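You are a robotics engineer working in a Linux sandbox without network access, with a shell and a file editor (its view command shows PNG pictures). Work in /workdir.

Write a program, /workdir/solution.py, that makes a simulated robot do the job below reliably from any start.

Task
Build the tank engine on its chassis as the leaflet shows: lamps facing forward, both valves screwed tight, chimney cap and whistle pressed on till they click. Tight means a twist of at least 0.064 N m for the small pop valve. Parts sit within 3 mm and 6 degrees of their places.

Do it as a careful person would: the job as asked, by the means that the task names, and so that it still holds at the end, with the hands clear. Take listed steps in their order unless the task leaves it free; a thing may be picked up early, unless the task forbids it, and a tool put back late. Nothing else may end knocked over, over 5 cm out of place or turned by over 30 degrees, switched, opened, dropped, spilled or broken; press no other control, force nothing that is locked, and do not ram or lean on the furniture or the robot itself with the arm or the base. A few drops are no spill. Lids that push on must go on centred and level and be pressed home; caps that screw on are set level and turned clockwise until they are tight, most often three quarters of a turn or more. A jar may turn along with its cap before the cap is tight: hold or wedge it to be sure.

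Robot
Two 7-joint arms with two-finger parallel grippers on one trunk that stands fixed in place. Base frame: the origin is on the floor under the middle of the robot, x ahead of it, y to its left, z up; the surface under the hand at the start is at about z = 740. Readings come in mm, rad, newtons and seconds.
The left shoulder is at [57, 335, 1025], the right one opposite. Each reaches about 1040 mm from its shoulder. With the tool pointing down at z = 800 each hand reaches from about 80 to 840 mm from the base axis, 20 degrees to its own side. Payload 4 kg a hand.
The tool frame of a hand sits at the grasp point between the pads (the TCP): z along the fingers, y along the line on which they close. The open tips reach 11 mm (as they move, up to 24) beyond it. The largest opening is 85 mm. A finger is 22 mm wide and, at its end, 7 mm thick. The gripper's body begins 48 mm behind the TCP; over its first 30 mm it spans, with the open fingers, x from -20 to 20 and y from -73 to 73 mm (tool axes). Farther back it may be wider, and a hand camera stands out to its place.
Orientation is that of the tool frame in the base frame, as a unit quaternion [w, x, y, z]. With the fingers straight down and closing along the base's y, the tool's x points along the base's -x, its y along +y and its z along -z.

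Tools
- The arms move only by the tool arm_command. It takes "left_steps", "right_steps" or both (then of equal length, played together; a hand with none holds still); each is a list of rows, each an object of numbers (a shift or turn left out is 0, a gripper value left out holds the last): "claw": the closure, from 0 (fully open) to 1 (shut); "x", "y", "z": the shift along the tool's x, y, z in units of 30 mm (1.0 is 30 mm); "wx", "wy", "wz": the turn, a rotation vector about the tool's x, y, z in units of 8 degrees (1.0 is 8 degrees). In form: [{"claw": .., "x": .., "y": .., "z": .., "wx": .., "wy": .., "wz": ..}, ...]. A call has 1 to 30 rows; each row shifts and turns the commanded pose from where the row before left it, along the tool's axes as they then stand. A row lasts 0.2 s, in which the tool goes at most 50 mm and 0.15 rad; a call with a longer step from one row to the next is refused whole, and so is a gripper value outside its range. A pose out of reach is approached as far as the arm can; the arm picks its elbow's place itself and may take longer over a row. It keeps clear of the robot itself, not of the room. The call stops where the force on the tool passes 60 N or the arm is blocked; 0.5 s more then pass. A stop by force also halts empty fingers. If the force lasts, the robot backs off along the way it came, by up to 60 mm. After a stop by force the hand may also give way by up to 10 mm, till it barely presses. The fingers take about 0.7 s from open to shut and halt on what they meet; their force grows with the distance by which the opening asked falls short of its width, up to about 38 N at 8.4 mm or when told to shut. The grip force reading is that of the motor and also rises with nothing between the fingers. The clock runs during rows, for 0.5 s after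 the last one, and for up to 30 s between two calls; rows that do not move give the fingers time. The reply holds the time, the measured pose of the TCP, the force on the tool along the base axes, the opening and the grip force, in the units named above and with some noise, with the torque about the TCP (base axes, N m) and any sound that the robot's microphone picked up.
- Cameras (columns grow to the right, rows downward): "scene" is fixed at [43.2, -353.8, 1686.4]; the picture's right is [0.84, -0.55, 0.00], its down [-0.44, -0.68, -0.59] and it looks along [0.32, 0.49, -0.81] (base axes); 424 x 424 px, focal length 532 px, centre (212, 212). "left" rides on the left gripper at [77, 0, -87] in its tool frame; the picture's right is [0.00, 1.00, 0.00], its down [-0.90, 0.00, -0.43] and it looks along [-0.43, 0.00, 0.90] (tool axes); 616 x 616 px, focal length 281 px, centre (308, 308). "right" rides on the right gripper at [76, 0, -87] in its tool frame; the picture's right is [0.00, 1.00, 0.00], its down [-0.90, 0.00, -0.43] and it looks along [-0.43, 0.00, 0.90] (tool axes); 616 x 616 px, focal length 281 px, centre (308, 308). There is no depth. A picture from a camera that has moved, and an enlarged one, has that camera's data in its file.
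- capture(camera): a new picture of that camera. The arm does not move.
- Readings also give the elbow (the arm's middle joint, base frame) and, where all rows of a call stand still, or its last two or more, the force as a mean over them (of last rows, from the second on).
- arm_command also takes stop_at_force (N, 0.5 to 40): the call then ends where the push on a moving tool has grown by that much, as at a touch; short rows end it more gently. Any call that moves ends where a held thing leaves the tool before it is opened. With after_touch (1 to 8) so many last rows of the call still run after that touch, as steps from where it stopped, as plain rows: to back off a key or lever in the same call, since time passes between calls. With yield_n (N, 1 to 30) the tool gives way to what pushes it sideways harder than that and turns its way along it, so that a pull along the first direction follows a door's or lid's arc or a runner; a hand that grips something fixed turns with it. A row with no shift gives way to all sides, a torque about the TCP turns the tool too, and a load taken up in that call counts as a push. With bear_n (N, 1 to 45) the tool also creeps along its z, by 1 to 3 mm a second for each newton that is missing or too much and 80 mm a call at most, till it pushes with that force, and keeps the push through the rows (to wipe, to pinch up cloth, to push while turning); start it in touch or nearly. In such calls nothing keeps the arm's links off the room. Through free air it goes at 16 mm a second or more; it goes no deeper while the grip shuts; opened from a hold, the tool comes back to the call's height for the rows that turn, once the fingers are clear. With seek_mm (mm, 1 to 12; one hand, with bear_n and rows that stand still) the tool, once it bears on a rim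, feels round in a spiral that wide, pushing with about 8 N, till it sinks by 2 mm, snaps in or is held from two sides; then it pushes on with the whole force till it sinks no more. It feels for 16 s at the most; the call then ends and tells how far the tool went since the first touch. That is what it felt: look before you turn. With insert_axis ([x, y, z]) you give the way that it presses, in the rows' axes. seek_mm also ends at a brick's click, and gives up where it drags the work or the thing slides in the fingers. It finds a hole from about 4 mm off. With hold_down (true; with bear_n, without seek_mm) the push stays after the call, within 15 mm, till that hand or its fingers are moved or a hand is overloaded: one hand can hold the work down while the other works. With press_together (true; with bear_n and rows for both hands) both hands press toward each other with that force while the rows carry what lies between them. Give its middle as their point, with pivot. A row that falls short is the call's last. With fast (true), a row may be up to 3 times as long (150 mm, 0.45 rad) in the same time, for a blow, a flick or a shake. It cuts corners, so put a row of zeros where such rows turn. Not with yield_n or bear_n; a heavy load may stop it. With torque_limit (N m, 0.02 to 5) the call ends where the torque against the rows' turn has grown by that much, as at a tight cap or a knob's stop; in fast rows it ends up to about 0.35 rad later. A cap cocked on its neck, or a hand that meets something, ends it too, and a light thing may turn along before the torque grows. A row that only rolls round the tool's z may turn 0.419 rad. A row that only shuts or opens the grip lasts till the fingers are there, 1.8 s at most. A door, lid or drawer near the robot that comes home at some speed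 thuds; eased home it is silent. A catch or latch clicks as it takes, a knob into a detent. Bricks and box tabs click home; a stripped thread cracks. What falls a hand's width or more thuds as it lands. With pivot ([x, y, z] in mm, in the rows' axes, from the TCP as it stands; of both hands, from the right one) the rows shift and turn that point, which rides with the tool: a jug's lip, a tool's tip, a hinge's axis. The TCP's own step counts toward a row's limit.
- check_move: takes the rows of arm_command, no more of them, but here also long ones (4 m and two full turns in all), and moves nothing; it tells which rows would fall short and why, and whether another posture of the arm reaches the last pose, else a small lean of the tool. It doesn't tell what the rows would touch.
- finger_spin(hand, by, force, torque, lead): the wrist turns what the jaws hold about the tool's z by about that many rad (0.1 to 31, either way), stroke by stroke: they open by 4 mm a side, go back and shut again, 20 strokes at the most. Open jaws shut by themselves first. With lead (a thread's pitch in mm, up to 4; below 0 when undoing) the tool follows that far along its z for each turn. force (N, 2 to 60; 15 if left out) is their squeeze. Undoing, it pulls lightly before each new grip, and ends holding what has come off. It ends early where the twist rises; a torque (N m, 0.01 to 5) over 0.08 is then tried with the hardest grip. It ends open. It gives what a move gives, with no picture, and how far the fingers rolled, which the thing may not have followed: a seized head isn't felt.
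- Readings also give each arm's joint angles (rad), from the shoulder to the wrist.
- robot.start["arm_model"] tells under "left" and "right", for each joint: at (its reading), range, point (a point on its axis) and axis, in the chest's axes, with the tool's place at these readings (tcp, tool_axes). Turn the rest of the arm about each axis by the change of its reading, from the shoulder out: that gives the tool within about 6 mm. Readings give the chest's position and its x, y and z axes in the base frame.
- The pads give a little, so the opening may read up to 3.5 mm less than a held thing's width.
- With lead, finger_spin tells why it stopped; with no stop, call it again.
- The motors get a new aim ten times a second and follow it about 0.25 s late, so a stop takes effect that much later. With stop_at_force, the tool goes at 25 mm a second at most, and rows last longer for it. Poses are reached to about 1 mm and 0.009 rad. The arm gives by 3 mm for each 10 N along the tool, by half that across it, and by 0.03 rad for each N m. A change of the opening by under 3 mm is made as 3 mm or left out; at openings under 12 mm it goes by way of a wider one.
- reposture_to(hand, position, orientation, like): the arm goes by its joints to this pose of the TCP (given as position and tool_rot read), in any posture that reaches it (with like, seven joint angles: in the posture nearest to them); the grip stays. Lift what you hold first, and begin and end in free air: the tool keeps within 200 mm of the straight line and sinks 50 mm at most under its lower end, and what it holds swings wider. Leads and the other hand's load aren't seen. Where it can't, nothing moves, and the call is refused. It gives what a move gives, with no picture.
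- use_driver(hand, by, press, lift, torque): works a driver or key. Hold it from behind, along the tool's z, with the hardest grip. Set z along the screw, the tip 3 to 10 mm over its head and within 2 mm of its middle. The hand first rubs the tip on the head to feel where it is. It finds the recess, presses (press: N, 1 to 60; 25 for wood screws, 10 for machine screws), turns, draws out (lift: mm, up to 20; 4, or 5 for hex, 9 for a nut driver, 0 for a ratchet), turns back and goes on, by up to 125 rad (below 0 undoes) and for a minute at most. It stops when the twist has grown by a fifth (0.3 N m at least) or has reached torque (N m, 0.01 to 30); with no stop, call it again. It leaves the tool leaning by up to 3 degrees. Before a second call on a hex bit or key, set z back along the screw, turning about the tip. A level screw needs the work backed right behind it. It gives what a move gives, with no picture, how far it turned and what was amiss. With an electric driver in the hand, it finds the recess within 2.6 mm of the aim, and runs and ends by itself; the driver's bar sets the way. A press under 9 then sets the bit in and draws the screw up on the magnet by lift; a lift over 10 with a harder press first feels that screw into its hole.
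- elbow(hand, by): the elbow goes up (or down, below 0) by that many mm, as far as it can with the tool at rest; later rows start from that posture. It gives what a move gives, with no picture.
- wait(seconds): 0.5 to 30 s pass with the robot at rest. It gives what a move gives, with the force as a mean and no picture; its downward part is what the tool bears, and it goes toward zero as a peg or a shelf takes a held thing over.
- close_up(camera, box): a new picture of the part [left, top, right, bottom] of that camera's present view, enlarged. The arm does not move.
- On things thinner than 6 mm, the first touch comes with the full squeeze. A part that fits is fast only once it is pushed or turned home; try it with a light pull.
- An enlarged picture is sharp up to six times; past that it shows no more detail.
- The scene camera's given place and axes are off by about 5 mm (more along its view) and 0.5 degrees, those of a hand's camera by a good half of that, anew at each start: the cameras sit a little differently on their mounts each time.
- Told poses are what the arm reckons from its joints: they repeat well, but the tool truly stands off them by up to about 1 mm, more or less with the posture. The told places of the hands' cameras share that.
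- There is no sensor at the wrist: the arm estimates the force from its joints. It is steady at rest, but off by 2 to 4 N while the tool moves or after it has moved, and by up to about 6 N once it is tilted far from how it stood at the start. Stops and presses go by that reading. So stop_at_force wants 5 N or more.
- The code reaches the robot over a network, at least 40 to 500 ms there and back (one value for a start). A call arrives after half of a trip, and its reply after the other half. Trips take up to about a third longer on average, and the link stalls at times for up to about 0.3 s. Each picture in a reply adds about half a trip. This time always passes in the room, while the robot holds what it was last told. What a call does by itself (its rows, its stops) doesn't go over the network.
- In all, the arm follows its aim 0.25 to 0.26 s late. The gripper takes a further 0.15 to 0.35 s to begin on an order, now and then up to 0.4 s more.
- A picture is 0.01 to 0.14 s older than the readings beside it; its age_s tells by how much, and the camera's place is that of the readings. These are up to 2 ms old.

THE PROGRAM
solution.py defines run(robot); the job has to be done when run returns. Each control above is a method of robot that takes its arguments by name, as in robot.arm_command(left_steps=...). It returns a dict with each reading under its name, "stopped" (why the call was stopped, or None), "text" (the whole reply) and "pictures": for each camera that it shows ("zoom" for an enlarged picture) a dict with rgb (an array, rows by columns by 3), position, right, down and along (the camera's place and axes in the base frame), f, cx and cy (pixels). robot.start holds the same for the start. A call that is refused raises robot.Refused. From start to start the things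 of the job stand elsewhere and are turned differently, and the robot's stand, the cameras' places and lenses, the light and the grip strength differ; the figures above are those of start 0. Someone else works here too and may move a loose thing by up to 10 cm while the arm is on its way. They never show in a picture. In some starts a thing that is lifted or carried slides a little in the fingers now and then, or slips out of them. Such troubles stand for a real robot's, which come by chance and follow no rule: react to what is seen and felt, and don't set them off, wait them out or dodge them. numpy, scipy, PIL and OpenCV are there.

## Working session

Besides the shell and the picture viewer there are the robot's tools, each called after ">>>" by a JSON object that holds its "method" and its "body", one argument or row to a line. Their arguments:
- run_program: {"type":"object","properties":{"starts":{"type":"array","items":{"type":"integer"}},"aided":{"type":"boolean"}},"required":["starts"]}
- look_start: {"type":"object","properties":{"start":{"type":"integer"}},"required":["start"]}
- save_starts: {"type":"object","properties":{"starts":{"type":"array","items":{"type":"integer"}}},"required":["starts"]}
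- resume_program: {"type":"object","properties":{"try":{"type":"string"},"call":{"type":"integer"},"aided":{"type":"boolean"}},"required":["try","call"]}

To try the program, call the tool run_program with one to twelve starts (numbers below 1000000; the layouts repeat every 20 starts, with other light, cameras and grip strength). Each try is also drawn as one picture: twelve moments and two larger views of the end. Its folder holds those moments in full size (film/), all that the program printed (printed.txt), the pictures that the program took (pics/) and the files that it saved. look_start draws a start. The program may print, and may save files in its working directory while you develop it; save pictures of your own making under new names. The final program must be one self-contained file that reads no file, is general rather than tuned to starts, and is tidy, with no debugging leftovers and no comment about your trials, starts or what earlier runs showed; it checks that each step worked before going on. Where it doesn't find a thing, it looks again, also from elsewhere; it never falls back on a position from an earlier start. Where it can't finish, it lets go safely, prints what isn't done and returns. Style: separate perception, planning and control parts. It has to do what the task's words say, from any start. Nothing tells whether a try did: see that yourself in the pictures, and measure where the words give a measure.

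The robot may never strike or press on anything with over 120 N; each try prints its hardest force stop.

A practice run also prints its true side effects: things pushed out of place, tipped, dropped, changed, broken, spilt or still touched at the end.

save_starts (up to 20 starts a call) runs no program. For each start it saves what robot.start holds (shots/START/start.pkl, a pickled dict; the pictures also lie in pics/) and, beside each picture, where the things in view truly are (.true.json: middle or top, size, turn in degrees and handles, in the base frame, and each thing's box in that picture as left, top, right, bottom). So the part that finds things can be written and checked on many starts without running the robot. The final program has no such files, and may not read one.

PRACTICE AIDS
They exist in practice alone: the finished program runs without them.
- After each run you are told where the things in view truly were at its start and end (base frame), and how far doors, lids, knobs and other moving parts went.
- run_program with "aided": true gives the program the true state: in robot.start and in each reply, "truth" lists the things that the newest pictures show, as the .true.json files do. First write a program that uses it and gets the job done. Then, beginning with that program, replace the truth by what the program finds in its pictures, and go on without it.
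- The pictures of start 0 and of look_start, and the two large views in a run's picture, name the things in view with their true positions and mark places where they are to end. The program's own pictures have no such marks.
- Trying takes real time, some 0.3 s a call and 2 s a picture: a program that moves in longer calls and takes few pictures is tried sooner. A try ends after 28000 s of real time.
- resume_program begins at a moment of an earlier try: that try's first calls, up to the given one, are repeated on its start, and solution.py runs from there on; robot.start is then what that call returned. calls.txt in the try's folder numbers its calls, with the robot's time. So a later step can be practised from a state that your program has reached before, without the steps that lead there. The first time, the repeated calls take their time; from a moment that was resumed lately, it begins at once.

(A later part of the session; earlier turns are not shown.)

```bash
cd /workdir; cut -c1-200 runs/037_start32/trace.txt | grep -v '^   #' | head -30; grep -h 'find\[' runs/036_start*/trace.txt | grep -v 'NOT \[\]' | sed 's/np.float64//g' | cut -c1-230
```

```text
== [0] rear valve  call 174
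  plan valve left cost 49 w 16.2 take[6 p4.0 yaw -167 lean 0] leave[37 p4.0 yaw 90 lean 90] tip [6.0 0.0 19.6] to [516 243 917] 4.3s
  fine valve s0.92 g0.95 m1.40
  read valve [598.9 82.8 755.9] yaw 13 tilt 90 s0.92 g0.95 m1.40 
  fit[0] confirm valve [0] at [598.8 82.8 755.8] d [-0.1 -0.0 -0.1] [-0.0 -0.0 0.0] sup 0.90 n651 
  fine valve s0.93 g0.70 m1.28
  fit[1] confirm valve [1] at [599.0 83.0 755.8] d [-0.1 -0.0 -0.1] [-0.0 -0.1 0.0] sup 0.91 n636 
  fit[2] fitted valve [2] at [515.9 242.8 937.6] d [1.2 -0.3 0.0] [-0.4 0.3 0.2] sup 0.80 n415 
  fit[3] seen_place boiler [2] at [514.7 180.7 822.2] d [-0.9 0.3 0.1] [-0.0 0.0 -0.3] sup 0.30 n139 
**   PUT rear valve [-0.1 -0.5  7.2]
**   PUT rear valve [ 0.1 -1.6  7.3]
**   PUT rear valve [ 0.1  1.3 10.9]
  fit[4] fitted valve [3] at [514.2 243.8 933.7] d [0.4 0.8 -0.1] [3.2 0.0 0.5] sup 0.86 n480 
  fit[5] seen_place boiler [3] at [514.2 180.6 822.2] d [-1.4 0.2 0.2] [-0.1 -0.0 -0.3] sup 0.30 n143 
**   PUT rear valve [-0.4 -0.4  6.6]
**   PUT rear valve [ 0.2 -1.6  6.8]
**   PUT rear valve [ 0.3  2.3 10.5]
  fit[6] fitted valve [4] at [514.7 244.0 933.9] d [0.5 1.3 -0.3] [5.1 0.2 0.7] sup 0.75 n477 
  fit[7] seen_place boiler [4] at [515.1 180.0 822.2] d [-0.5 -0.4 0.1] [-0.0 0.0 -0.1] sup 0.28 n131 
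**   PUT rear valve [-0.6 -0.5  6.5]
**   PUT rear valve [-0.5 -0.6  6.5]
**   PUT rear valve [-0.   1.3 10.4]
** the rear valve does not go into its place
  fit[8] fitted valve [5] at [601.1 83.8 794.9] d [0.2 -0.3 2.0] [-1.4 6.0 0.0] sup 0.66 n421 
  fit[9] seen_place chassis [6, 7, 8] at [514.5 199.2 748.9] d [-1.3 -0.8 -0.1] [-0.2 -0.0 0.5] sup 0.34 n710 
  fit[10] measure side tank [6, 7, 8] at [555.1 197.3 824.2] d [-1.3 -2.2 2.2] [-2.4 -0.5 -0.2] sup 0.39 n257 
  pres astray side tank 0.85
  fit[12] measure boiler [8] at [516.4 180.4 820.7] d [0.6 0.5 -1.0] [-0.2 0.1 -0.1] sup 0.74 n333 
  pres astray boiler 1.14
  fit[13] seen_place chassis [6, 7, 8] at [514.5 199.2 748.9] d [-1.4 -0.8 -0.2] [-0.2 0.0 0.4] sup 0.34 n710 
** find[2] views [24, 26] of 2 NOT ['side tank'] leads [('side tank', '[408 477 775]', (0.77)), ('side tank', '[408 476 776]', (0.77)), ('side tank', '[408 476 773]', (0.75))] 31s
** find[1] views [11, 22] of 21 NOT ['chimney', 'lamp'] leads [('lamp', '[516 -8 761]', 0.76), ('lamp', '[516 -8 761]', 0.76), ('chimney', '[467 -46 767]', 0.76)] 52s
```

```bash
cd /workdir; ls; wc -l src/*.py
```

```text
dev
pics
runs
shots
solution.py
src
start0
trace.txt
view
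   203 src/a_geometry.py
   218 src/b_kit.py
   177 src/c1_edges.py
   448 src/c2_search.py
   609 src/d_planning.py
   353 src/e_control.py
   484 src/f_job.py
  2492 total
```

```bash
cd /workdir; cat src/f_job.py
```

```text
# ======================================================================================
# The job
# ======================================================================================

SNUG = 0.09         # the twist in N m at which spinning a valve down ends
CLICK_FORCE = 40.0
STAGE_TRIES = 24


def corners_of(thing):
    return apply(thing.pose, thing.kind.mesh.corners)


class Scout:
    """Takes the cameras round and keeps the scene up to date."""

    def __init__(self, rig):
        self.rig, self.scene = rig, rig.scene
        self.rounds = 0
        self.followed = Counter()       # how many leads to each kind have been looked at closely
        self.unsure = []        # spots that need a new look

    def view(self, spot, half, distance=300.0, slant=0.0, headings=range(0, 360, 30)):
        """A view of what is within `half` of the spot, from the easiest heading, as a list of one, or of none if no arm gets there."""
        tools = np.array([viewpoint(spot, heading, slant, distance) for heading in headings])
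        tools[:, 2, 3] += self.scene.heights(margin=2).lift_for(hand_points(FULL_GAP), tools, 20)
        arm = self.rig.take_up(tools, FULL_GAP)
        return [arm.look(half and spot + rectangle(half, half, 0, half), 0)] if arm else []

    def circle(self, spot, half, distance):
        """Views of a spot from three sides, other ones each time."""
        self.rounds += 1
        return [view for k in range(3) for view in
                self.view(spot, half, distance, -22, 43 * self.rounds + 120 * k + np.array([0, -20, 20, -40, 40]))]

    def close_views(self, thing):
        return self.circle(thing.middle, thing.kind.mesh.radius + 35, 185 + 1.3 * thing.kind.mesh.radius)

    def sweep(self, zone, slant):
        """Views that cover a zone (x0, y0, x1, y1) and overlap by half."""
        xs, ys = (np.linspace(low + 100, high - 100, math.ceil((high - low - 200) / step) + 1)
                  for low, high, step in zip(zone[:2], zone[2:], (195, 135)))
        return [view for k, y in enumerate(ys) for x in xs[::(-1) ** k]
                for view in self.view(np.array([x, y, BOARD_TOP]), 140, slant=slant)]

    def find_bench(self):
        """Finds the board, the chassis on it and the leaflet behind, and calibrates the cameras."""
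        scene, views, leaflet = self.scene, [], None
        for spots in ([(450, 450), (450, 200), (450, -50)], [(350, -300), (560, 50), (560, 350), (350, 600)]):
            for spot in spots:
                views += self.view(np.array([*spot, TABLE_TOP]), None, 430, headings=(60, 90, 120, 240, 270, 300))
            scene.board = find_sheet(BOARD, views, (), (480, 120), (200, 330))
            if scene.board:
                centre = scene.board.pose[:2, 3]
                find_things(scene, views, [] if scene.things else [CHASSIS], np.concatenate([centre - (100, 220), centre + (100, 220)]), bar=0.65)
                leaflet = find_sheet(CARD, views, scene.bodies(), centre + (240, 0), (77, 220))
                if leaflet and scene.things:
                    break
        if not scene.things:
            raise Setback('the chassis was not found')
        scene.chassis = scene.things[0]
        scene.things += [leaflet] if leaflet else []
        for k, arm in enumerate(sorted(self.rig.arms.values(), key=lambda arm: arm.parked)):
            self.calibrate(arm, k == 0)
            for view in views:
                if view.tints is arm.camera.tints:
                    view.set_mount(arm.mount)
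        scene.board.pose = fit_sheet(BOARD, scene.board.pose, views, scene.bodies()).pose

    def calibrate(self, arm, first):
        """Finds how the camera sits on the hand from four views of the chassis. The second arm adopts the first one's frame."""
        chassis, views, front = self.scene.chassis, [], (110, 0, FOOTPLATE)
        spot = apply(chassis.pose, front)
        tools = np.array([tool_pose(spot + Z * 75, yaw) for yaw in range(0, 360, 10)])
        rolls = arm_shape(arm.side, tools)[2]
        self.rig.claim(arm)
        for k, roll in enumerate(np.copysign(1, arm.roll) * np.array([135, 45, -45, -135])):
            with contextlib.suppress(OutOfReach):
                self.rig.travel(arm, raised(tools[np.argmin(abs(rolls - roll))], 70 * (k % 2)), FULL_GAP)
                views.append(arm.look(spot + rectangle(70, 70, 0, 70), 0))
        if len(views) > 1:
            level = shift(*chassis.pose[:2, 3], BOARD_TOP) @ turn(Z, yaw_of(chassis.pose))
            known = looseness(level, (6, 6, 0.4), (0.15, 0.15, 2))
            seen = fit(CHASSIS.mesh, level, views, known, (), (9, 7, 5, 3, 2, 1.2), mount=np.eye(4)).pose
            if first:
                chassis.pose = seen
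            arm.offset, arm.mount = apply(chassis.pose, front) - apply(seen, front), views[0].mount
            arm.aim = shift(*arm.offset) @ arm.aim

    def search(self, views, zone, tumbled):
        """Looks in the views for what is missing, and follows the leads with close views."""
        scene, followed = self.scene, []
        scene.settle()
        self.doubt(views)
        for lead in find_things(scene, views, scene.missing(), zone, tumbled):
            kind, spot = lead.thing.kind, lead.thing.middle
            before = [np.linalg.norm(other.middle - spot) for other in followed if other.kind is kind]
            if kind in scene.missing() and len(before) < 3 and min(before, default=np.inf) > 25:
                followed.append(lead.thing)
                bar = max(0.72 - 0.03 * self.followed[kind], 0.62)
                find_things(scene, self.close_views(lead.thing), [kind], square(spot, 20 + kind.mesh.radius), tumbled, bar)
                self.followed[kind] += 1

    def survey(self, needed):
        """Sweeps the board, then again from other sides and further out, until none of the needed kinds is missing."""
        scene = self.scene
        for margin, slant in [(28, 0), (28, -20), (120, 12)]:
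            half = BOARD.mesh.high[:2] + margin
            zone = np.concatenate([scene.board.pose[:2, 3] - half, scene.board.pose[:2, 3] + half])
            self.search(self.sweep(zone, slant), zone, slant != 0 or any(thing.lost for thing in scene.things))
            if not set(needed) & set(scene.missing()):
                break

    def doubt(self, views):
        """Marks as lost the things that the views should show but do not, and the parts that have left their seats.

        A part that sits right vouches for the one under it, which it may hide.
        """
        scene = self.scene
        evidence = [Evidence(view, scene.known()) for view in views]
        for thing in sorted(scene.known(scene.board), key=lambda thing: -thing.pose[2, 3]):
            inside = [item for item in evidence if item.view.within(item.view.project(thing.middle)[0], 15)]
            if thing.seat:
                if not scene.seated_on(thing):
                    self.audit(thing, inside)
            elif inside and thing.kind is not CARD and not thing.lost:
                known = looseness(thing.pose, 1.2, 1.5, pivot=thing.middle)
                found = fit(thing.kind.mesh, thing.pose, [item.view for item in inside], known, scene.bodies(thing), (2.5, 1.5))
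                if found.shown > 60 and presence(thing.kind, found, inside) < (0.8 if 35 < thing.kind.mesh.radius < 150 else 0.58):
                    scene.lose(thing)

    def recheck(self, spot):
        """Looks round a spot and finds anew whatever is no longer where it was."""
        self.search(self.circle(np.array([*spot[:2], BOARD_TOP + 20]), 160, 330), square(spot, 150), True)

    def examine(self, thing):
        """Makes out from close views which way up and round a fallen part lies."""
        scene, kind = self.scene, thing.kind
        evidence = [Evidence(view, scene.known(thing)) for view in self.close_views(thing)]
        thing.fallen = False
        if evidence:
            sighting = closest_reading(sighted(kind, thing.pose, evidence, scene), evidence, scene)
            thing.pose = sighting.thing.pose if sighting.merit > 0.55 else thing.pose

    def confirm(self, thing, views, again=False):
        """Measures a loose thing closely, or makes sure again that it has not moved. It is lost if the views should show it and do not."""
        scene, kind = self.scene, thing.kind
        if sum(len(expected_edges(view, *thing.body, scene.bodies(thing)).points) for view in views) < 60:
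            return
        evidence = [Evidence(view, scene.known(thing)) for view in views]
        sighting = sighted(kind, thing.pose, evidence, scene, rough=False)
        if not again or sighting.merit < 0.85:
            sighting = max(sighting, sighted(kind, thing.pose, evidence, scene), key=lambda rival: rival.merit + 0.05 * (rival is sighting))
            sighting = best_reading(sighting, evidence, scene, 0.06)
        if sighting.merit < 0.6 or sighting.merit < 1 and any(rival.merit > sighting.merit + 0.25 for rival in nearby(thing, evidence, scene)):
            scene.lose(thing)
            raise Setback(f'the {kind.name} is not where it was', thing.middle)
        T = sighting.thing.pose
        known = lying_loose(kind, T, 1.5, levelled(kind, T, scene) is not None)
        thing.pose = fit(kind.mesh, T, views, known, scene.bodies(thing), (1.5, 1)).pose

    def gauge(self, arm, view):
        """Measures how the held thing sits in the fingers.

        One picture tells little about distance. So the thing keeps its expected height, unless it is seen to have slid or swung.
        """
        load, tool = arm.load, arm.tool
        kind, held, others, pads = load.thing.kind, tool @ load.expected, self.scene.bodies(load.thing), apply(tool, [0, 0, 15])

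        def fitted(T, shifts, swings, reaches):
            known = looseness(T, shifts, 1e3, pivot=pads) + looseness(T, (1e3, 0.4, 1e3), (0.7, swings, 0.7), tool[:3, :3], pads)
            return fit(kind.mesh, T, [view], with_symmetry(kind, T, known), others, reaches)

        best = still = fitted(held, (0.4, 0.4, 0.15), 2.5, (3, 2, 1))
        shifted = np.linalg.norm(apply(still.pose @ inverse(held), pads) - pads) > 1.6
        if shifted or still.support < 0.55:
            for drop, angle in itertools.product((0, 6), (0, -14, 14)):
                found = fitted(shift(*pads - Z * drop) @ turn(tool[:3, 1], angle) @ shift(*-pads) @ held, (1, 1, 3), 5, (6, 3, 2, 1))
                margin = 0.04 if best is not still else -0.03 if shifted else 0.1
                best = found if found.support > best.support + margin and found.shown > 0.6 * still.shown else best
        load.thing.pose, load.pose = best.pose, inverse(tool) @ best.pose
        load.expected = load.expected if best is still else load.pose

    def seen_place(self, seat, views):
        """Where the views show a seat to be, and whether its part is gone. The scene follows an engine that has slid."""
        scene, base = self.scene, self.scene.holder(seat.on)
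        known = looseness(base.pose, (2, 2, 0.2), (0.1, 0.1, 0.4), pivot=scene.place_of(seat)[:3, 3])
        found = fit(base.kind.mesh, base.pose, views, with_symmetry(base.kind, base.pose, known), scene.bodies(base), (3, 2, 1))
        slid = (apply(found.pose, seat.at) - apply(base.pose, seat.at)) * [1, 1, 0]
        if found.shown > 100 and found.support > 0.45 and np.linalg.norm(slid) > 1.5:
            scene.shift(scene.chassis, shift(*slid - unit(slid)) @ scene.chassis.pose)
        return found.pose @ shift(*seat.at), found.shown > 80 and found.support < 0.22

    def line_up(self, arm, seat):
        """Measures the held part and its place in one picture; gives the tool pose at which the two meet."""
        thing, place = arm.load.thing, self.scene.place_of(seat)
        thing.pose = arm.tool @ arm.load.pose
        view = arm.look(np.concatenate([corners_of(thing), apply(place, thing.kind.mesh.corners * [1, 1, 0])]), 20)
        self.gauge(arm, view)
        place, gone = self.seen_place(seat, [view])
        if gone:
            raise Setback(f'the {seat.on} is not as it should be', place[:3, 3])
        return nearest_match(thing.kind, thing.pose, place) @ inverse(arm.load.pose)

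    def measure(self, thing, views, place):
        """Fits a part that stands on or over its place on the engine."""
        kind, fits = thing.kind, []
        for angle in (0, 30) if kind is VALVE else (0,):
            T = nearest_match(kind, thing.pose, place) @ turn(Z, angle)
            known = looseness(T, (1, 1, 3), (2, 2, 20 if kind is VALVE else 3), pivot=apply(T, kind.mesh.middle))
            fits.append(fit(kind.mesh, T, views, with_symmetry(kind, T, known), self.scene.bodies(thing), (4, 2.5, 1.5)))
        return max(fits, key=lambda found: found.support)

    def astray(self, thing, evidence):
        """Whether the pictures show enough of a part's seat to tell that it is not on it."""
        views, seat = [item.view for item in evidence], thing.seat
        place = self.seen_place(seat, views)[0]
        found = self.measure(thing, views, raised(place, 0 if thing.fast else 2))
        place = raised(place, 0 if thing.fast else np.clip(found.pose[2, 3] - place[2, 3], 0, seat.drop or 2))
        return found.shown > 60 and (presence(thing.kind, found, evidence) < 0.6 or not is_at(thing.kind, found.pose, place, 4, 5.5))

    def audit(self, thing, evidence):
        """Makes sure that a part sits on its seat. Where the pictures speak against it, close views decide."""
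        scene = self.scene
        if evidence and self.astray(thing, evidence):
            if self.astray(thing, [Evidence(view, scene.known()) for view in self.close_views(thing)]):
                print(f'The {thing.seat.name} is not on its seat.')
                scene.lose(thing)
                self.unsure.append(thing.middle)

    def verify(self, arm, thing):
        self.audit(thing, [Evidence(arm.look(corners_of(thing), 25), self.scene.known())])

    def inspect(self):
        """Looks the engine over from all sides."""
        for x in (110, -100):
            self.doubt(self.circle(apply(self.scene.chassis.pose, (x, 0, FOOTPLATE + 40)), 125, 300))


class Builder:
    """Works through the leaflet."""

    def __init__(self, robot):
        self.scene = Scene()
        self.rig = Rig(robot, self.scene)
        self.scout = Scout(self.rig)
        self.surveyed = self.inspected = False

    def take(self, arm, move):
        """Looks at a loose part from just above, lowers the fingers round it, looks again and grips it."""
        rig, thing, planned = self.rig, move.thing, move.thing.pose
        grip, gap, name = inverse(planned) @ move.take.tool, opening(move.width, move.take.play), thing.kind.name
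        rig.travel(arm, rig.above(arm, move.take.tool, 45, gap), gap)
        self.scout.confirm(thing, [arm.look(corners_of(thing), 20)])
        if not is_at(thing.kind, thing.pose, planned, 4, 7):
            raise Setback(f'the {name} lies otherwise than it seemed')
        planned = nearest_match(thing.kind, planned, thing.pose)
        if arm.sink(planned @ grip) and arm.tool[2, 3] > (planned @ grip)[2, 3] + 1.5:
            raise Setback(f'the fingers met something on their way to the {name}', thing.middle)
        self.scout.confirm(thing, [arm.look(corners_of(thing), 20)], again=True)
        if not is_at(thing.kind, thing.pose, planned, 3, 5):
            raise Setback(f'the {name} has moved', thing.middle)
        offset = difference(inverse(arm.tool) @ nearest_match(thing.kind, planned, thing.pose) @ grip, np.eye(4))
        arm.set_gap(move.width - SQUEEZE)
        if not -5.5 < arm.gap - move.width < 2.5:
            arm.set_gap(gap)
            raise Setback(f'the fingers did not close on the {name}', thing.middle)
        held = nudged(np.eye(4), offset * [1, 0, 1, 0, 1, 0]) @ inverse(grip)
        arm.load = Load(thing, held, held, move.width, thing.pose)

    def release(self, arm, play):
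        load, arm.load = arm.load, None
        arm.set_gap(opening(load.width, play))
        self.rig.withdraw(arm)

    def set_down(self, arm, target, play):
        """Lowers the held part at a free place until it touches, and lets go."""
        thing = arm.load.thing
        self.rig.carry(arm, self.rig.above(arm, target @ inverse(arm.load.pose), 15))
        thing.pose = arm.tool @ arm.load.pose
        self.scout.gauge(arm, arm.look(corners_of(thing)))
        goal = nearest_match(thing.kind, thing.pose, target) @ inverse(arm.load.pose)
        arm.sink(raised(goal, 4), 9, 7)
        thing.pose = arm.tool @ arm.load.pose
        thing.fallen |= overturned(thing.kind, arm.load.source)
        self.release(arm, play)
        if levelled(thing.kind, thing.pose, self.scene, 10) is None:
            self.scene.lose(thing)
            self.scout.unsure.append(thing.middle)

    def insert(self, arm, seat, goal, stride):
        """Lowers the held part into its seat and tells whether it has gone in.

        Where it meets the rim, it tries a stride nearer and farther as the camera sees it, which is where the eye errs most.
        It goes on that way as long as it gets deeper.
        """
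        allowed = seat.depth - 1.7 if seat.joint == 'screw' else min(max(3.5, seat.drop + 1.2), seat.depth - 2)
        slack = 5 + (seat.depth + 2 if seat.joint == 'screw' else allowed)
        away, gap = unit(goal[:3, :3] @ (20 * Z - CAMERA_SPOT) * [1, 1, 0]), arm.gap
        if seat.berth:
            arm.sink(shift(*seat.berth * self.scene.chassis.pose[:3, 0]) @ raised(goal, seat.depth + 9))
        steps, deepest = [0.0], np.inf
        while steps:
            step = steps.pop()
            arm.sink(shift(*step * away + Z * (seat.depth + 3)) @ goal, seat.depth + 8, slack)
            short = arm.tool[2, 3] - goal[2, 3]
            print('  PUT', seat.name, (arm.tool[:3, 3] - goal[:3, 3]).round(1))
            if short < allowed:
                return True
            if short > seat.depth + 4 or abs(arm.gap - gap) > 1:
                break
            if step == 0:
                steps += [side * math.copysign(stride, short - seat.depth + 0.5) for side in (1, -1)]
            elif short < deepest - 1.2:
                steps.append(step + math.copysign(1.2, step))
            deepest = min(deepest, short)
            arm.move([raised(arm.aim, seat.depth + 13 - short)])
        return False

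    def put(self, arm, seat, move):
        """Lines the held part up with its seat, lowers it until it is felt to be in, and lets go."""
        rig, thing, goal = self.rig, arm.load.thing, move.leave.tool
        for stride in (1.2, 2.4, 1.6):
            for _ in range(3):
                rig.carry(arm, rig.above(arm, goal, seat.depth + HOVER))
                planned, goal = goal, self.scout.line_up(arm, seat)
                if clearance(move.target.others, raised(goal, seat.drop), move.width, opening(move.width, move.leave.play)) < -1.5:
                    raise Setback(f'the {thing.kind.name} has shifted in the fingers')
                if close(goal, planned, 5, 4):
                    break
            if self.insert(arm, seat, goal, stride):
                self.scene.put(thing, seat)
                self.release(arm, move.leave.play)
                return self.scout.verify(arm, thing)
        thing.fallen = True
        self.scene.refused.append((arm.side, goal))
        raise Setback(f'the {seat.name} does not go into its place', goal[:3, 3])

    def over(self, thing, height, gap):
        """Brings a hand over a part on the engine, its fingers across the engine and their tips so high over the seat."""
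        place = self.scene.place_of(thing.seat)
        spot, yaw = place[:3, 3] + Z * (height + finger_tip(gap)), yaw_of(self.scene.chassis.pose)
        arm = self.rig.take_up([tool_pose(spot, yaw + angle) for angle in (0, 180)], gap)
        if not arm:
            raise Setback(f'no arm gets to the {thing.seat.name}')
        return arm

    def sight(self, arm, thing):
        """The pose of a part on the engine that is under the hand."""
        found = self.scout.measure(thing, [arm.look(corners_of(thing), 15)], thing.pose)
        if found.support < 0.35:
            self.scene.lose(thing)
            raise Setback(f'the {thing.kind.name} is not on its seat', thing.middle)
        return found.pose

    def tighten(self, thing):
        """Spins a valve down onto its seat, then turns it with the hardest grip until it stays behind the hand."""
        arm, floor = self.over(thing, 55, opening(VALVE_FLATS, 5)), self.scene.place_of(thing.seat)[2, 3]
        thing.pose = self.sight(arm, thing)
        height = floor + 13.5 + finger_tip(VALVE_FLATS)
        if arm.sink(tool_pose([*thing.pose[:2, 3], height], yaw_of(arm.aim @ DOWN))):
            raise Setback('the fingers met something on their way to the valve', thing.middle)
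        for _ in range(5):
            seated = arm.spin(31, SNUG, 1.0)
            grip = tool_pose([*thing.pose[:2, 3], height], yaw_of(arm.aim @ DOWN))
            arm.move([grip @ turn(Z, angle) for angle in np.linspace(0, np.clip(arm.roll, -120, 0) - arm.roll, 4)])
            thing.pose = self.sight(arm, thing)
            print('  SPIN', seated, round(thing.pose[2, 3] - floor, 1))
            if seated and thing.pose[2, 3] < floor + 2.2:
                break
        else:
            self.scene.lose(thing)
            raise Setback('the valve does not go down', thing.middle)
        yaw = yaw_of(arm.aim @ DOWN)
        arm.move([tool_pose([*thing.pose[:2, 3], height], yaw + (yaw_of(thing.pose) - yaw) % 60 - 30)])
        arm.set_gap(VALVE_FLATS - SQUEEZE)
        lags = []
        while len(lags) < 16 and not thing.fast:
            thing.pose = self.sight(arm, thing)
            lags.append(yaw_of(thing.pose) - yaw_of(arm.tool @ DOWN))
            thing.fast = (lags[-1] - lags[0] + 30) % 60 - 30 > 2.5
            if not thing.fast:
                arm.send([arm.aim @ turn(Z, 3.5)])
        print('  LAGS', ((np.array(lags) - lags[0] + 30) % 60 - 30).round(1), arm.gap)
        arm.set_gap(opening(VALVE_FLATS, 5))
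        self.rig.withdraw(arm)

    def press(self, thing):
        """Presses a part home with the shut fingertips."""
        crown, link = CROWNS[thing.kind], self.rig.link
        arm = self.over(thing, crown + 48, 45)
        thing.pose = self.sight(arm, thing)
        arm.set_gap(0)
        home, clicks = self.scene.place_of(thing.seat)[2, 3] + crown + finger_tip(0), link.clicks
        arm.sink(pose(arm.aim[:3, :3], [*thing.pose[:2, 3], home + 8]), 13, 10)
        short = arm.bear(CLICK_FORCE) - home
        thing.presses += abs(short) < 2.8
        thing.fast = abs(short) < 2.8 and (link.clicks > clicks or thing.presses > 1)
        print('  PRESS', thing.fast, link.clicks - clicks, round(short, 1))
        arm.set_gap(45)
        self.scout.verify(arm, thing)

    def advance(self, seat):
        """Takes one step toward having a part fast on this seat."""
        scene, rig, self.inspected = self.scene, self.rig, False
        if scene.holder(seat.name):
            return (self.tighten if seat.joint == 'screw' else self.press)(scene.holder(seat.name))
        if scene.chassis.lost or not scene.loose(seat.kind):
            return self.scout.survey([CHASSIS, seat.kind])
        for thing in scene.loose(seat.kind):
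            if thing.fallen:
                self.scout.examine(thing)
        move = next_move(scene, seat)
        if not move:
            thing.fallen, scene.refused = True, []
            raise Setback(f'no grip is free for the {seat.name}', thing.middle)
        arm = rig.arms[move.side]
        rig.claim(arm)
        rig.rehearse(arm, move.take.tool, move.leave.tool)
        stopover = move.leave.tool @ inverse(move.take.tool) @ move.thing.pose
        self.take(arm, move)
        if np.allclose(move.target.pose, raised(scene.place_of(seat), seat.drop)):
            return self.put(arm, seat, move)
        move.thing.stopovers += 1
        self.set_down(arm, stopover, move.leave.play)

    def put_back(self):
        for arm in self.rig.arms.values():
            if arm.load:
                self.set_down(arm, arm.load.source, PLAY)

    def undone(self):
        return [seat for seat in LEAFLET if not (self.scene.holder(seat.name) and self.scene.holder(seat.name).fast)]

    def step(self):
        """Does what is due next."""
        scout = self.scout
        self.put_back()
        if not self.scene.chassis:
            scout.find_bench()
        elif not self.surveyed:
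            self.surveyed = True
            scout.survey(LOOSE_KINDS)
        elif scout.unsure:
            scout.recheck(scout.unsure.pop())
        elif self.undone():
            self.advance(self.undone()[0])
        else:
            scout.inspect()
            self.inspected = True

    def build(self):
        """Goes on until the engine is built and looked over, or until one stage has used up its tries."""
        tries = Counter()
        while self.undone() or not self.inspected:
            stage = self.undone()[0].name if self.undone() else 'last look'
            tries[stage] += 1
            if tries[stage] > (STAGE_TRIES if self.scene.chassis else 3):
                break
            try:
                self.step()
            except Setback as setback:
                print(f'{stage}: {setback}')
                self.scout.unsure += [] if setback.spot is None else [setback.spot]

    def leave(self):
        """Lets go of anything still held and takes the hands away."""
        with contextlib.suppress(Setback):
            self.put_back()
        for arm in self.rig.arms.values():
            with contextlib.suppress(Setback):
                self.rig.park(arm)


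def run(robot):
    builder = Builder(robot)
    try:
        builder.build()
    finally:
        builder.leave()
    undone = ', '.join(seat.name for seat in builder.undone())
    print(f'Not done: {undone}.' if undone else 'The engine is built.')
```

```bash
cd /workdir; cat src/e_control.py; cat runs/037_start32/printed.txt | tail -60
```

```text
# ======================================================================================
# Control
# ======================================================================================

ROW_SHIFT, ROW_TURN, ROWS = 45.0, 0.14, 30      # the longest row used, in mm and rad, and the rows in a call
LADEN_SHIFT = 30.0  # the longest row with a part in the hand
TOUCH, FIRM_TOUCH = 8.0, 14.0       # the forces in N at which guarded moves end
SQUEEZE = 10.0      # the fingers are asked to close this far into a part, which gives their full force


class Setback(Exception):
    """A step did not work out. The job goes on from what a new look round `spot` shows."""

    def __init__(self, message, spot=None):
        super().__init__(message)
        self.spot = spot


class OutOfReach(Setback):
    """The arm cannot take a pose."""


def raised(T, height):
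    return shift(z=height) @ T


def paced(start, legs, speed=ROW_SHIFT):
    """Poses one row apart along the legs of a way, slower at both ends of each leg."""
    poses = []
    for leg in legs:
        path = [poses[-1] if poses else start] + list(leg)
        steps = np.array([difference(b, a) for a, b in zip(path, path[1:])])
        lengths = np.maximum(np.linalg.norm(steps[:, :3], axis=1) / speed, np.linalg.norm(steps[:, 3:], axis=1) / ROW_TURN) + 1e-9
        ends = np.cumsum(lengths)
        for count in itertools.count(1):
            marks = np.arange(count) + 0.5
            shares = np.minimum(1, np.minimum(marks, count - marks) / (1.5 if speed > 5 else 0.5))
            if shares.sum() >= ends[-1]:
                break
        for mark in np.cumsum(shares) / shares.sum() * ends[-1] if ends[-1] > 1e-4 else ():
            i = min(np.searchsorted(ends, mark), len(ends) - 1)
            poses.append(nudged(path[i], steps[i] * (1 - (ends[i] - mark) / lengths[i])))
    return poses


def rows_for(start, poses):
    rows = []
    for before, after in zip([start] + list(poses), poses):
        step = inverse(before) @ after
        values = np.concatenate([step[:3, 3] / 30, np.degrees(rotation_vector(step[:3, :3])) / 8])
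        rows.append(dict(zip(('x', 'y', 'z', 'wx', 'wy', 'wz'), values.tolist())))
    return rows


class Link:
    """The calls to the robot, with the newest readings."""

    def __init__(self, robot):
        self.robot, self.readings, self.clicks = robot, dict(robot.start), 0

    def call(self, control, **arguments):
        try:
            reply = getattr(self.robot, control)(**arguments)
        except self.robot.Refused as refusal:
            raise Setback(f'{control} was refused: {refusal}') from None
        self.readings.update(reply)
        self.clicks += any(word in str(reply.get('heard')) for word in ('click', 'snap'))
        return reply


@dataclass
class Load:
    """A thing in the fingers."""
    thing: Thing
    pose: np.ndarray        # in the tool frame, as last seen
    expected: np.ndarray    # in the tool frame, as it was gripped or as it has slid since
    width: float
    source: np.ndarray      # where it was taken from


class Arm:
    """An arm with its gripper and camera. Rows move a commanded pose that cannot be read; `aim` keeps track of it."""

    def __init__(self, link, side):
        self.link, self.side, self.load = link, side, None
        start = link.robot.start
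        model, chest = start['arm_model'][side], pose(np.array(start['chest axes']).T, start['chest position'])
        self.chain, self.camera = Chain(model, chest), View(start['pictures'][side])
        self.parking = self.chain.tools(np.array([[*PARKED[side], 0]]))[0, :3, 3]
        self.roll_sign = np.sign(np.dot(model['axis'][-1], np.array(model['tool_axes'])[:, 2]))
        self.offset, self.mount = np.zeros(3), np.eye(4)      # corrections to the told places of the tool and the camera
        self.aim, self.lens = self.tool, inverse(self.tool) @ self.camera.told

    def reading(self, name):
        return self.link.readings[f'{self.side}_{name}']

    @property
    def tool(self):
        w, x, y, z = self.reading('tool_rot')
        return pose(Rotation.from_quat([x, y, z, w]).as_matrix(), self.reading('position') + self.offset)

    @property
    def gap(self):
        return float(np.clip(self.reading('finger_gap'), 0, FULL_GAP))

    @property
    def roll(self):
        return self.roll_sign * math.degrees(self.reading('joint angles')[-1])

    @property
    def parked(self):
        return np.linalg.norm(self.tool[:3, 3] - self.parking) < 20

    @property
    def twisted(self):
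        """Whether the joints have crept toward their stops, the arm leans back or the wrist has flipped over."""
        swivel, lift, upper_arm, _, forearm, wrist, _ = self.reading('joint angles')
        return max(abs(swivel), abs(upper_arm), abs(forearm)) > 2 or lift < -0.35 or wrist < 0

    def outline(self, gap=None):
        """Points on the hand and on what it holds, in the tool frame."""
        points = [hand_points(self.gap)] + ([] if gap is None else [hand_points(gap)])
        if self.load:
            points.append(apply(self.load.pose, self.load.thing.kind.mesh.surface(6.0)[0]))
        return np.concatenate(points)

    def send(self, poses, gap=None, **options):
        """Plays the poses row by row and tells why it stopped, if it did."""
        for batch in batches(len(poses), ROWS):
            chunk = poses[batch]
            rows = rows_for(self.aim, chunk)
            if gap is not None:
                rows[0]['claw'] = float(np.clip(1 - gap / FULL_GAP, 0, 1))
            stopped = self.link.call('arm_command', **{f'{self.side}_steps': rows}, **options)['stopped']
            self.aim = self.tool if stopped or 'bear_n' in options else chunk[-1]
            if self.load and ('left the tool' in (stopped or '') or self.gap < max(self.load.width - SQUEEZE, 0) + 1.5):
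                thing = self.load.thing
                thing.pose, thing.lost, thing.fallen, self.load = self.tool @ self.load.pose, True, True, None
                raise Setback(f'the {thing.kind.name} slipped out of the fingers', thing.middle)
            if stopped:
                return stopped
        return None

    def move(self, *legs, gap=None):
        """Goes through free air."""
        poses = paced(self.aim, legs, LADEN_SHIFT if self.load else ROW_SHIFT)
        if not poses and gap is None:
            return
        poses = poses or [self.aim]
        length = np.linalg.norm(poses[-1][:3, 3] - self.aim[:3, 3])
        stopped = self.send(poses, gap)
        error = difference(self.tool, self.aim)
        astray = np.linalg.norm(error[:3]) > 3 or np.linalg.norm(error[3:]) > 0.04
        self.aim = nudged(self.aim, error * (1 if astray else 0.5 * (length > 15)))
        if stopped:
            raise Setback(f'the {self.side} arm did not arrive: {stopped}', self.tool[:3, 3])
        if np.linalg.norm(error[:3]) > 8 or np.linalg.norm(error[3:]) > 0.1:
            raise OutOfReach(f'the {self.side} arm fell short')

    def lower(self, depth, speed=2.0, slack=0.0, trim=np.zeros(6)):
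        """Goes slowly down by so much, first making a small step aside, and tells whether it met something.

        Friction in the joints can pass for a touch. So one before the last `slack` mm has to repeat at a higher force.
        """
        way, before = [nudged(raised(self.aim, -drop), trim) for drop in (min(depth / 2, 2), depth)], np.inf
        for force in (TOUCH, FIRM_TOUCH, FIRM_TOUCH, FIRM_TOUCH):
            if not self.send(paced(self.aim, [way if force == TOUCH else way[1:]], speed), stop_at_force=force):
                return False
            height = self.tool[2, 3]
            if before - height < 1.2 or height - way[1][2, 3] < slack:
                break
            before = height
        return True

    def sink(self, goal, onward=0.0, slack=0.0):
        """Goes down to a pose in stages and tells whether it met something on the way, or so many mm further on.

        Each stage makes up for how far the friction in the joints has left the one before aside.
        """
        height, trim = self.aim[2, 3] - goal[2, 3], np.zeros(6)
        self.move([raised(goal, height)])
        for level in [level for level in (14, 6) if level < height - 3] + [0]:
            if self.lower(height - level, 4, trim=trim):
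                return True
            height, trim = level, difference(raised(goal, level), self.tool) * 0.8
        return onward > 0 and self.lower(onward, slack=slack, trim=trim)

    def bear(self, force):
        """Presses straight down with a force and rises again. Gives the height to which the tool got."""
        self.send([self.aim] * 10, bear_n=force, insert_axis=(-Z @ self.aim[:3, :3]).tolist())
        height = self.tool[2, 3]
        self.send(paced(self.aim, [[raised(self.aim, 60)]], 8))
        self.aim = self.tool
        return height

    def spin(self, angle, torque, lead):
        """Screws in what is between the fingers, by up to so many rad, and tells whether the twist rose."""
        stopped = self.link.call('finger_spin', hand=self.side, by=angle, torque=torque, lead=lead)['stopped']
        self.aim = self.tool
        return bool(stopped)

    def set_gap(self, gap):
        self.send([self.aim], gap)

    def take_posture(self, angles):
        """Goes by the joints to these angles, and tells whether there was a way."""
        tool = self.chain.tools(angles[None])[0]
        x, y, z, w = Rotation.from_matrix(tool[:3, :3]).as_quat().tolist()
        try:
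            self.link.call('reposture_to', hand=self.side, position=tool[:3, 3].tolist(), orientation=[w, x, y, z], like=angles.tolist())
        except Setback:
            return False
        self.aim = self.tool
        return True

    def reaches(self, poses):
        """Whether the arm can go through these poses, each of which may be far from the one before."""
        return not self.link.call('check_move', **{f'{self.side}_steps': rows_for(self.aim, poses)}).get(
            f'{self.side} hand would fall short')

    def look(self, points=None, margin=12.0):
        """A picture of the hand's camera, enlarged round the points with a margin in mm."""
        camera, size = self.camera, int(self.camera.size[0])
        camera.told = self.tool @ self.lens
        camera.set_mount(self.mount)
        if points is None:
            picture = self.link.call('capture', camera=self.side)['pictures'][self.side]
        else:
            pixels, depths = camera.project(points)
            low, high = np.clip(pixels.min(0), 0, size), np.clip(pixels.max(0), 0, size)
            side = int(np.clip((high - low).max() + 2 * margin * camera.f / np.median(depths), size / 6 + 1, size))
            left, top = np.clip((low + high - side) / 2, 0, size - side).astype(int).tolist()
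            picture = self.link.call('close_up', camera=self.side, box=[left, top, left + side, top + side])['pictures']['zoom']
        picture = dict(picture, position=picture['position'] + self.offset)
        return View(picture, self.mount, [(finger_mesh(round(self.gap)), self.tool)], camera.tints)


class Rig:
    """Both arms among the things of a scene. One works at a time while the other is parked."""

    def __init__(self, robot, scene):
        self.scene, self.link, self.random = scene, Link(robot), np.random.default_rng(0)
        self.arms = {side: Arm(self.link, side) for side in SHOULDERS}

    def heights(self, arm, margin):
        return self.scene.heights(arm.load and arm.load.thing, margin=margin)

    def above(self, arm, tool, least=0.0, gap=None):
        """A pose over this one at which the hand is clear of everything, at least so much higher."""
        return raised(tool, max(self.heights(arm, 2).lift_for(arm.outline(gap), tool[None], 6)[0], least))

    def easiest(self, tools):
        """The arms with these poses, the pairs that are easiest to take up first."""
        options = []
        for arm in self.arms.values():
            costs = strain(arm.side, tools) + 20 * arm.parked + 0.04 * abs(arm_shape(arm.side, tools)[2] - arm.roll)
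            options += [(cost, arm, tool) for cost, tool in zip(costs, tools) if np.isfinite(cost)]
        return [(arm, tool) for _, arm, tool in sorted(options, key=lambda option: option[0])]

    def take_up(self, tools, gap):
        """Brings an empty hand to one of these poses. Gives its arm, or None if neither gets there."""
        for arm, tool in self.easiest(np.array(tools))[:5]:
            with contextlib.suppress(OutOfReach):
                self.claim(arm)
                self.travel(arm, tool, gap)
                return arm
        return None

    def withdraw(self, arm):
        arm.move([self.above(arm, arm.aim, 45)])

    def claim(self, arm):
        """Parks the other arm, and gives this one an easy posture if it has lost that."""
        for other in self.arms.values():
            if other is not arm:
                self.park(other)
        if arm.twisted:
            self.unwind(arm)

    def park(self, arm):
        if not arm.parked and not arm.twisted:
            poses = np.array([tool_pose(arm.parking, yaw) for yaw in range(0, 360, 15)])
            with contextlib.suppress(OutOfReach):
                self.travel(arm, poses[np.argmin(abs(arm_shape(arm.side, poses)[2] - np.clip(arm.roll, -120, 120)))])
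        if not arm.parked:
            self.unwind(arm)

    def unwind(self, arm):
        """Parks an arm joint by joint, which works from any posture and ends in an easy one."""
        heights = self.scene.wary_heights(arm.load and arm.load.thing)
        rise = heights.lift_for(arm.outline(), arm.aim[None], 70)[0]
        for share in (1, 0.6, 0.3) if rise else ():
            if arm.reaches([raised(arm.aim, share * rise)]):
                arm.move([raised(arm.aim, share * rise)])
                break
        for _ in range(10):
            start = np.array(arm.reading('joint angles'))
            end = np.append(PARKED[arm.side], np.clip(start[6], -2, 2))
            way = way_by_joints(arm.chain, start, end, heights, arm.outline(), self.random)
            if all(arm.take_posture(angles) for angles in way) or arm.take_posture(end):
                return
            start = np.array(arm.reading('joint angles'))
            arm.take_posture(start + 0.2 * self.random.random(7) * np.clip(end - start, -1, 1))
        raise Setback(f'the {arm.side} arm is stuck in its posture')

    def carry(self, arm, goal):
        """Takes what the hand holds to the goal, by way of an easy posture if the present one does not lead there."""
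        try:
            self.travel(arm, goal)
        except OutOfReach:
            self.unwind(arm)
            self.travel(arm, goal)

    def travel(self, arm, goal, gap=None):
        """Takes the tool over everything to the goal, and slowly where it has to go down among the things.

        The fingers change their opening once they are clear.
        """
        heights = self.scene.wary_heights(arm.load and arm.load.thing)
        if np.linalg.norm(difference(goal, arm.aim)[:2]) < 15 and close(goal, arm.aim, 80, 12) and gap is None:
            top = max(goal[2, 3], arm.aim[2, 3])
            arm.move([raised(arm.aim, top - arm.aim[2, 3])], [raised(goal, top - goal[2, 3])], [goal])
            return
        try:
            for up, across, down in route(arm.side, arm.aim, goal, arm.roll, heights, arm.outline(gap)):
                if arm.reaches(up + across[1::2] + down):
                    break
            else:
                raise OutOfReach(f'the {arm.side} arm cannot get there')
            unsafe = max(across[-1][2, 3] - goal[2, 3] - 12, 0)
            if gap is None or abs(gap - arm.gap) < 0.5:
                arm.move(up, across, [raised(goal, unsafe)])
            else:
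                arm.move(up)
                arm.move(across, [raised(goal, unsafe)], gap=gap)
        except OutOfReach:
            self.scene.refused.append((arm.side, goal))
            raise
        if unsafe and arm.lower(unsafe, 5):
            raise Setback(f'the {arm.side} hand met something on its way down', goal[:3, 3])

    def rehearse(self, arm, *tools):
        """Makes sure, without moving, that the arm can go down to each of these poses in turn."""
        path, at, roll, heights = [], arm.aim, arm.roll, self.scene.wary_heights()
        for tool in tools:
            up, across, down = route(arm.side, at, tool, roll, heights, arm.outline())[0]
            path += up + across[3::4] + down
            at, roll = tool, arm_shape(arm.side, tool)[2]
            if not arm.reaches(path):
                self.scene.refused.append((arm.side, tool))
                raise OutOfReach(f'the {arm.side} arm cannot take the planned grip')
#247 the rear valve does not go into its place
#316 The engine: at rear valve
```

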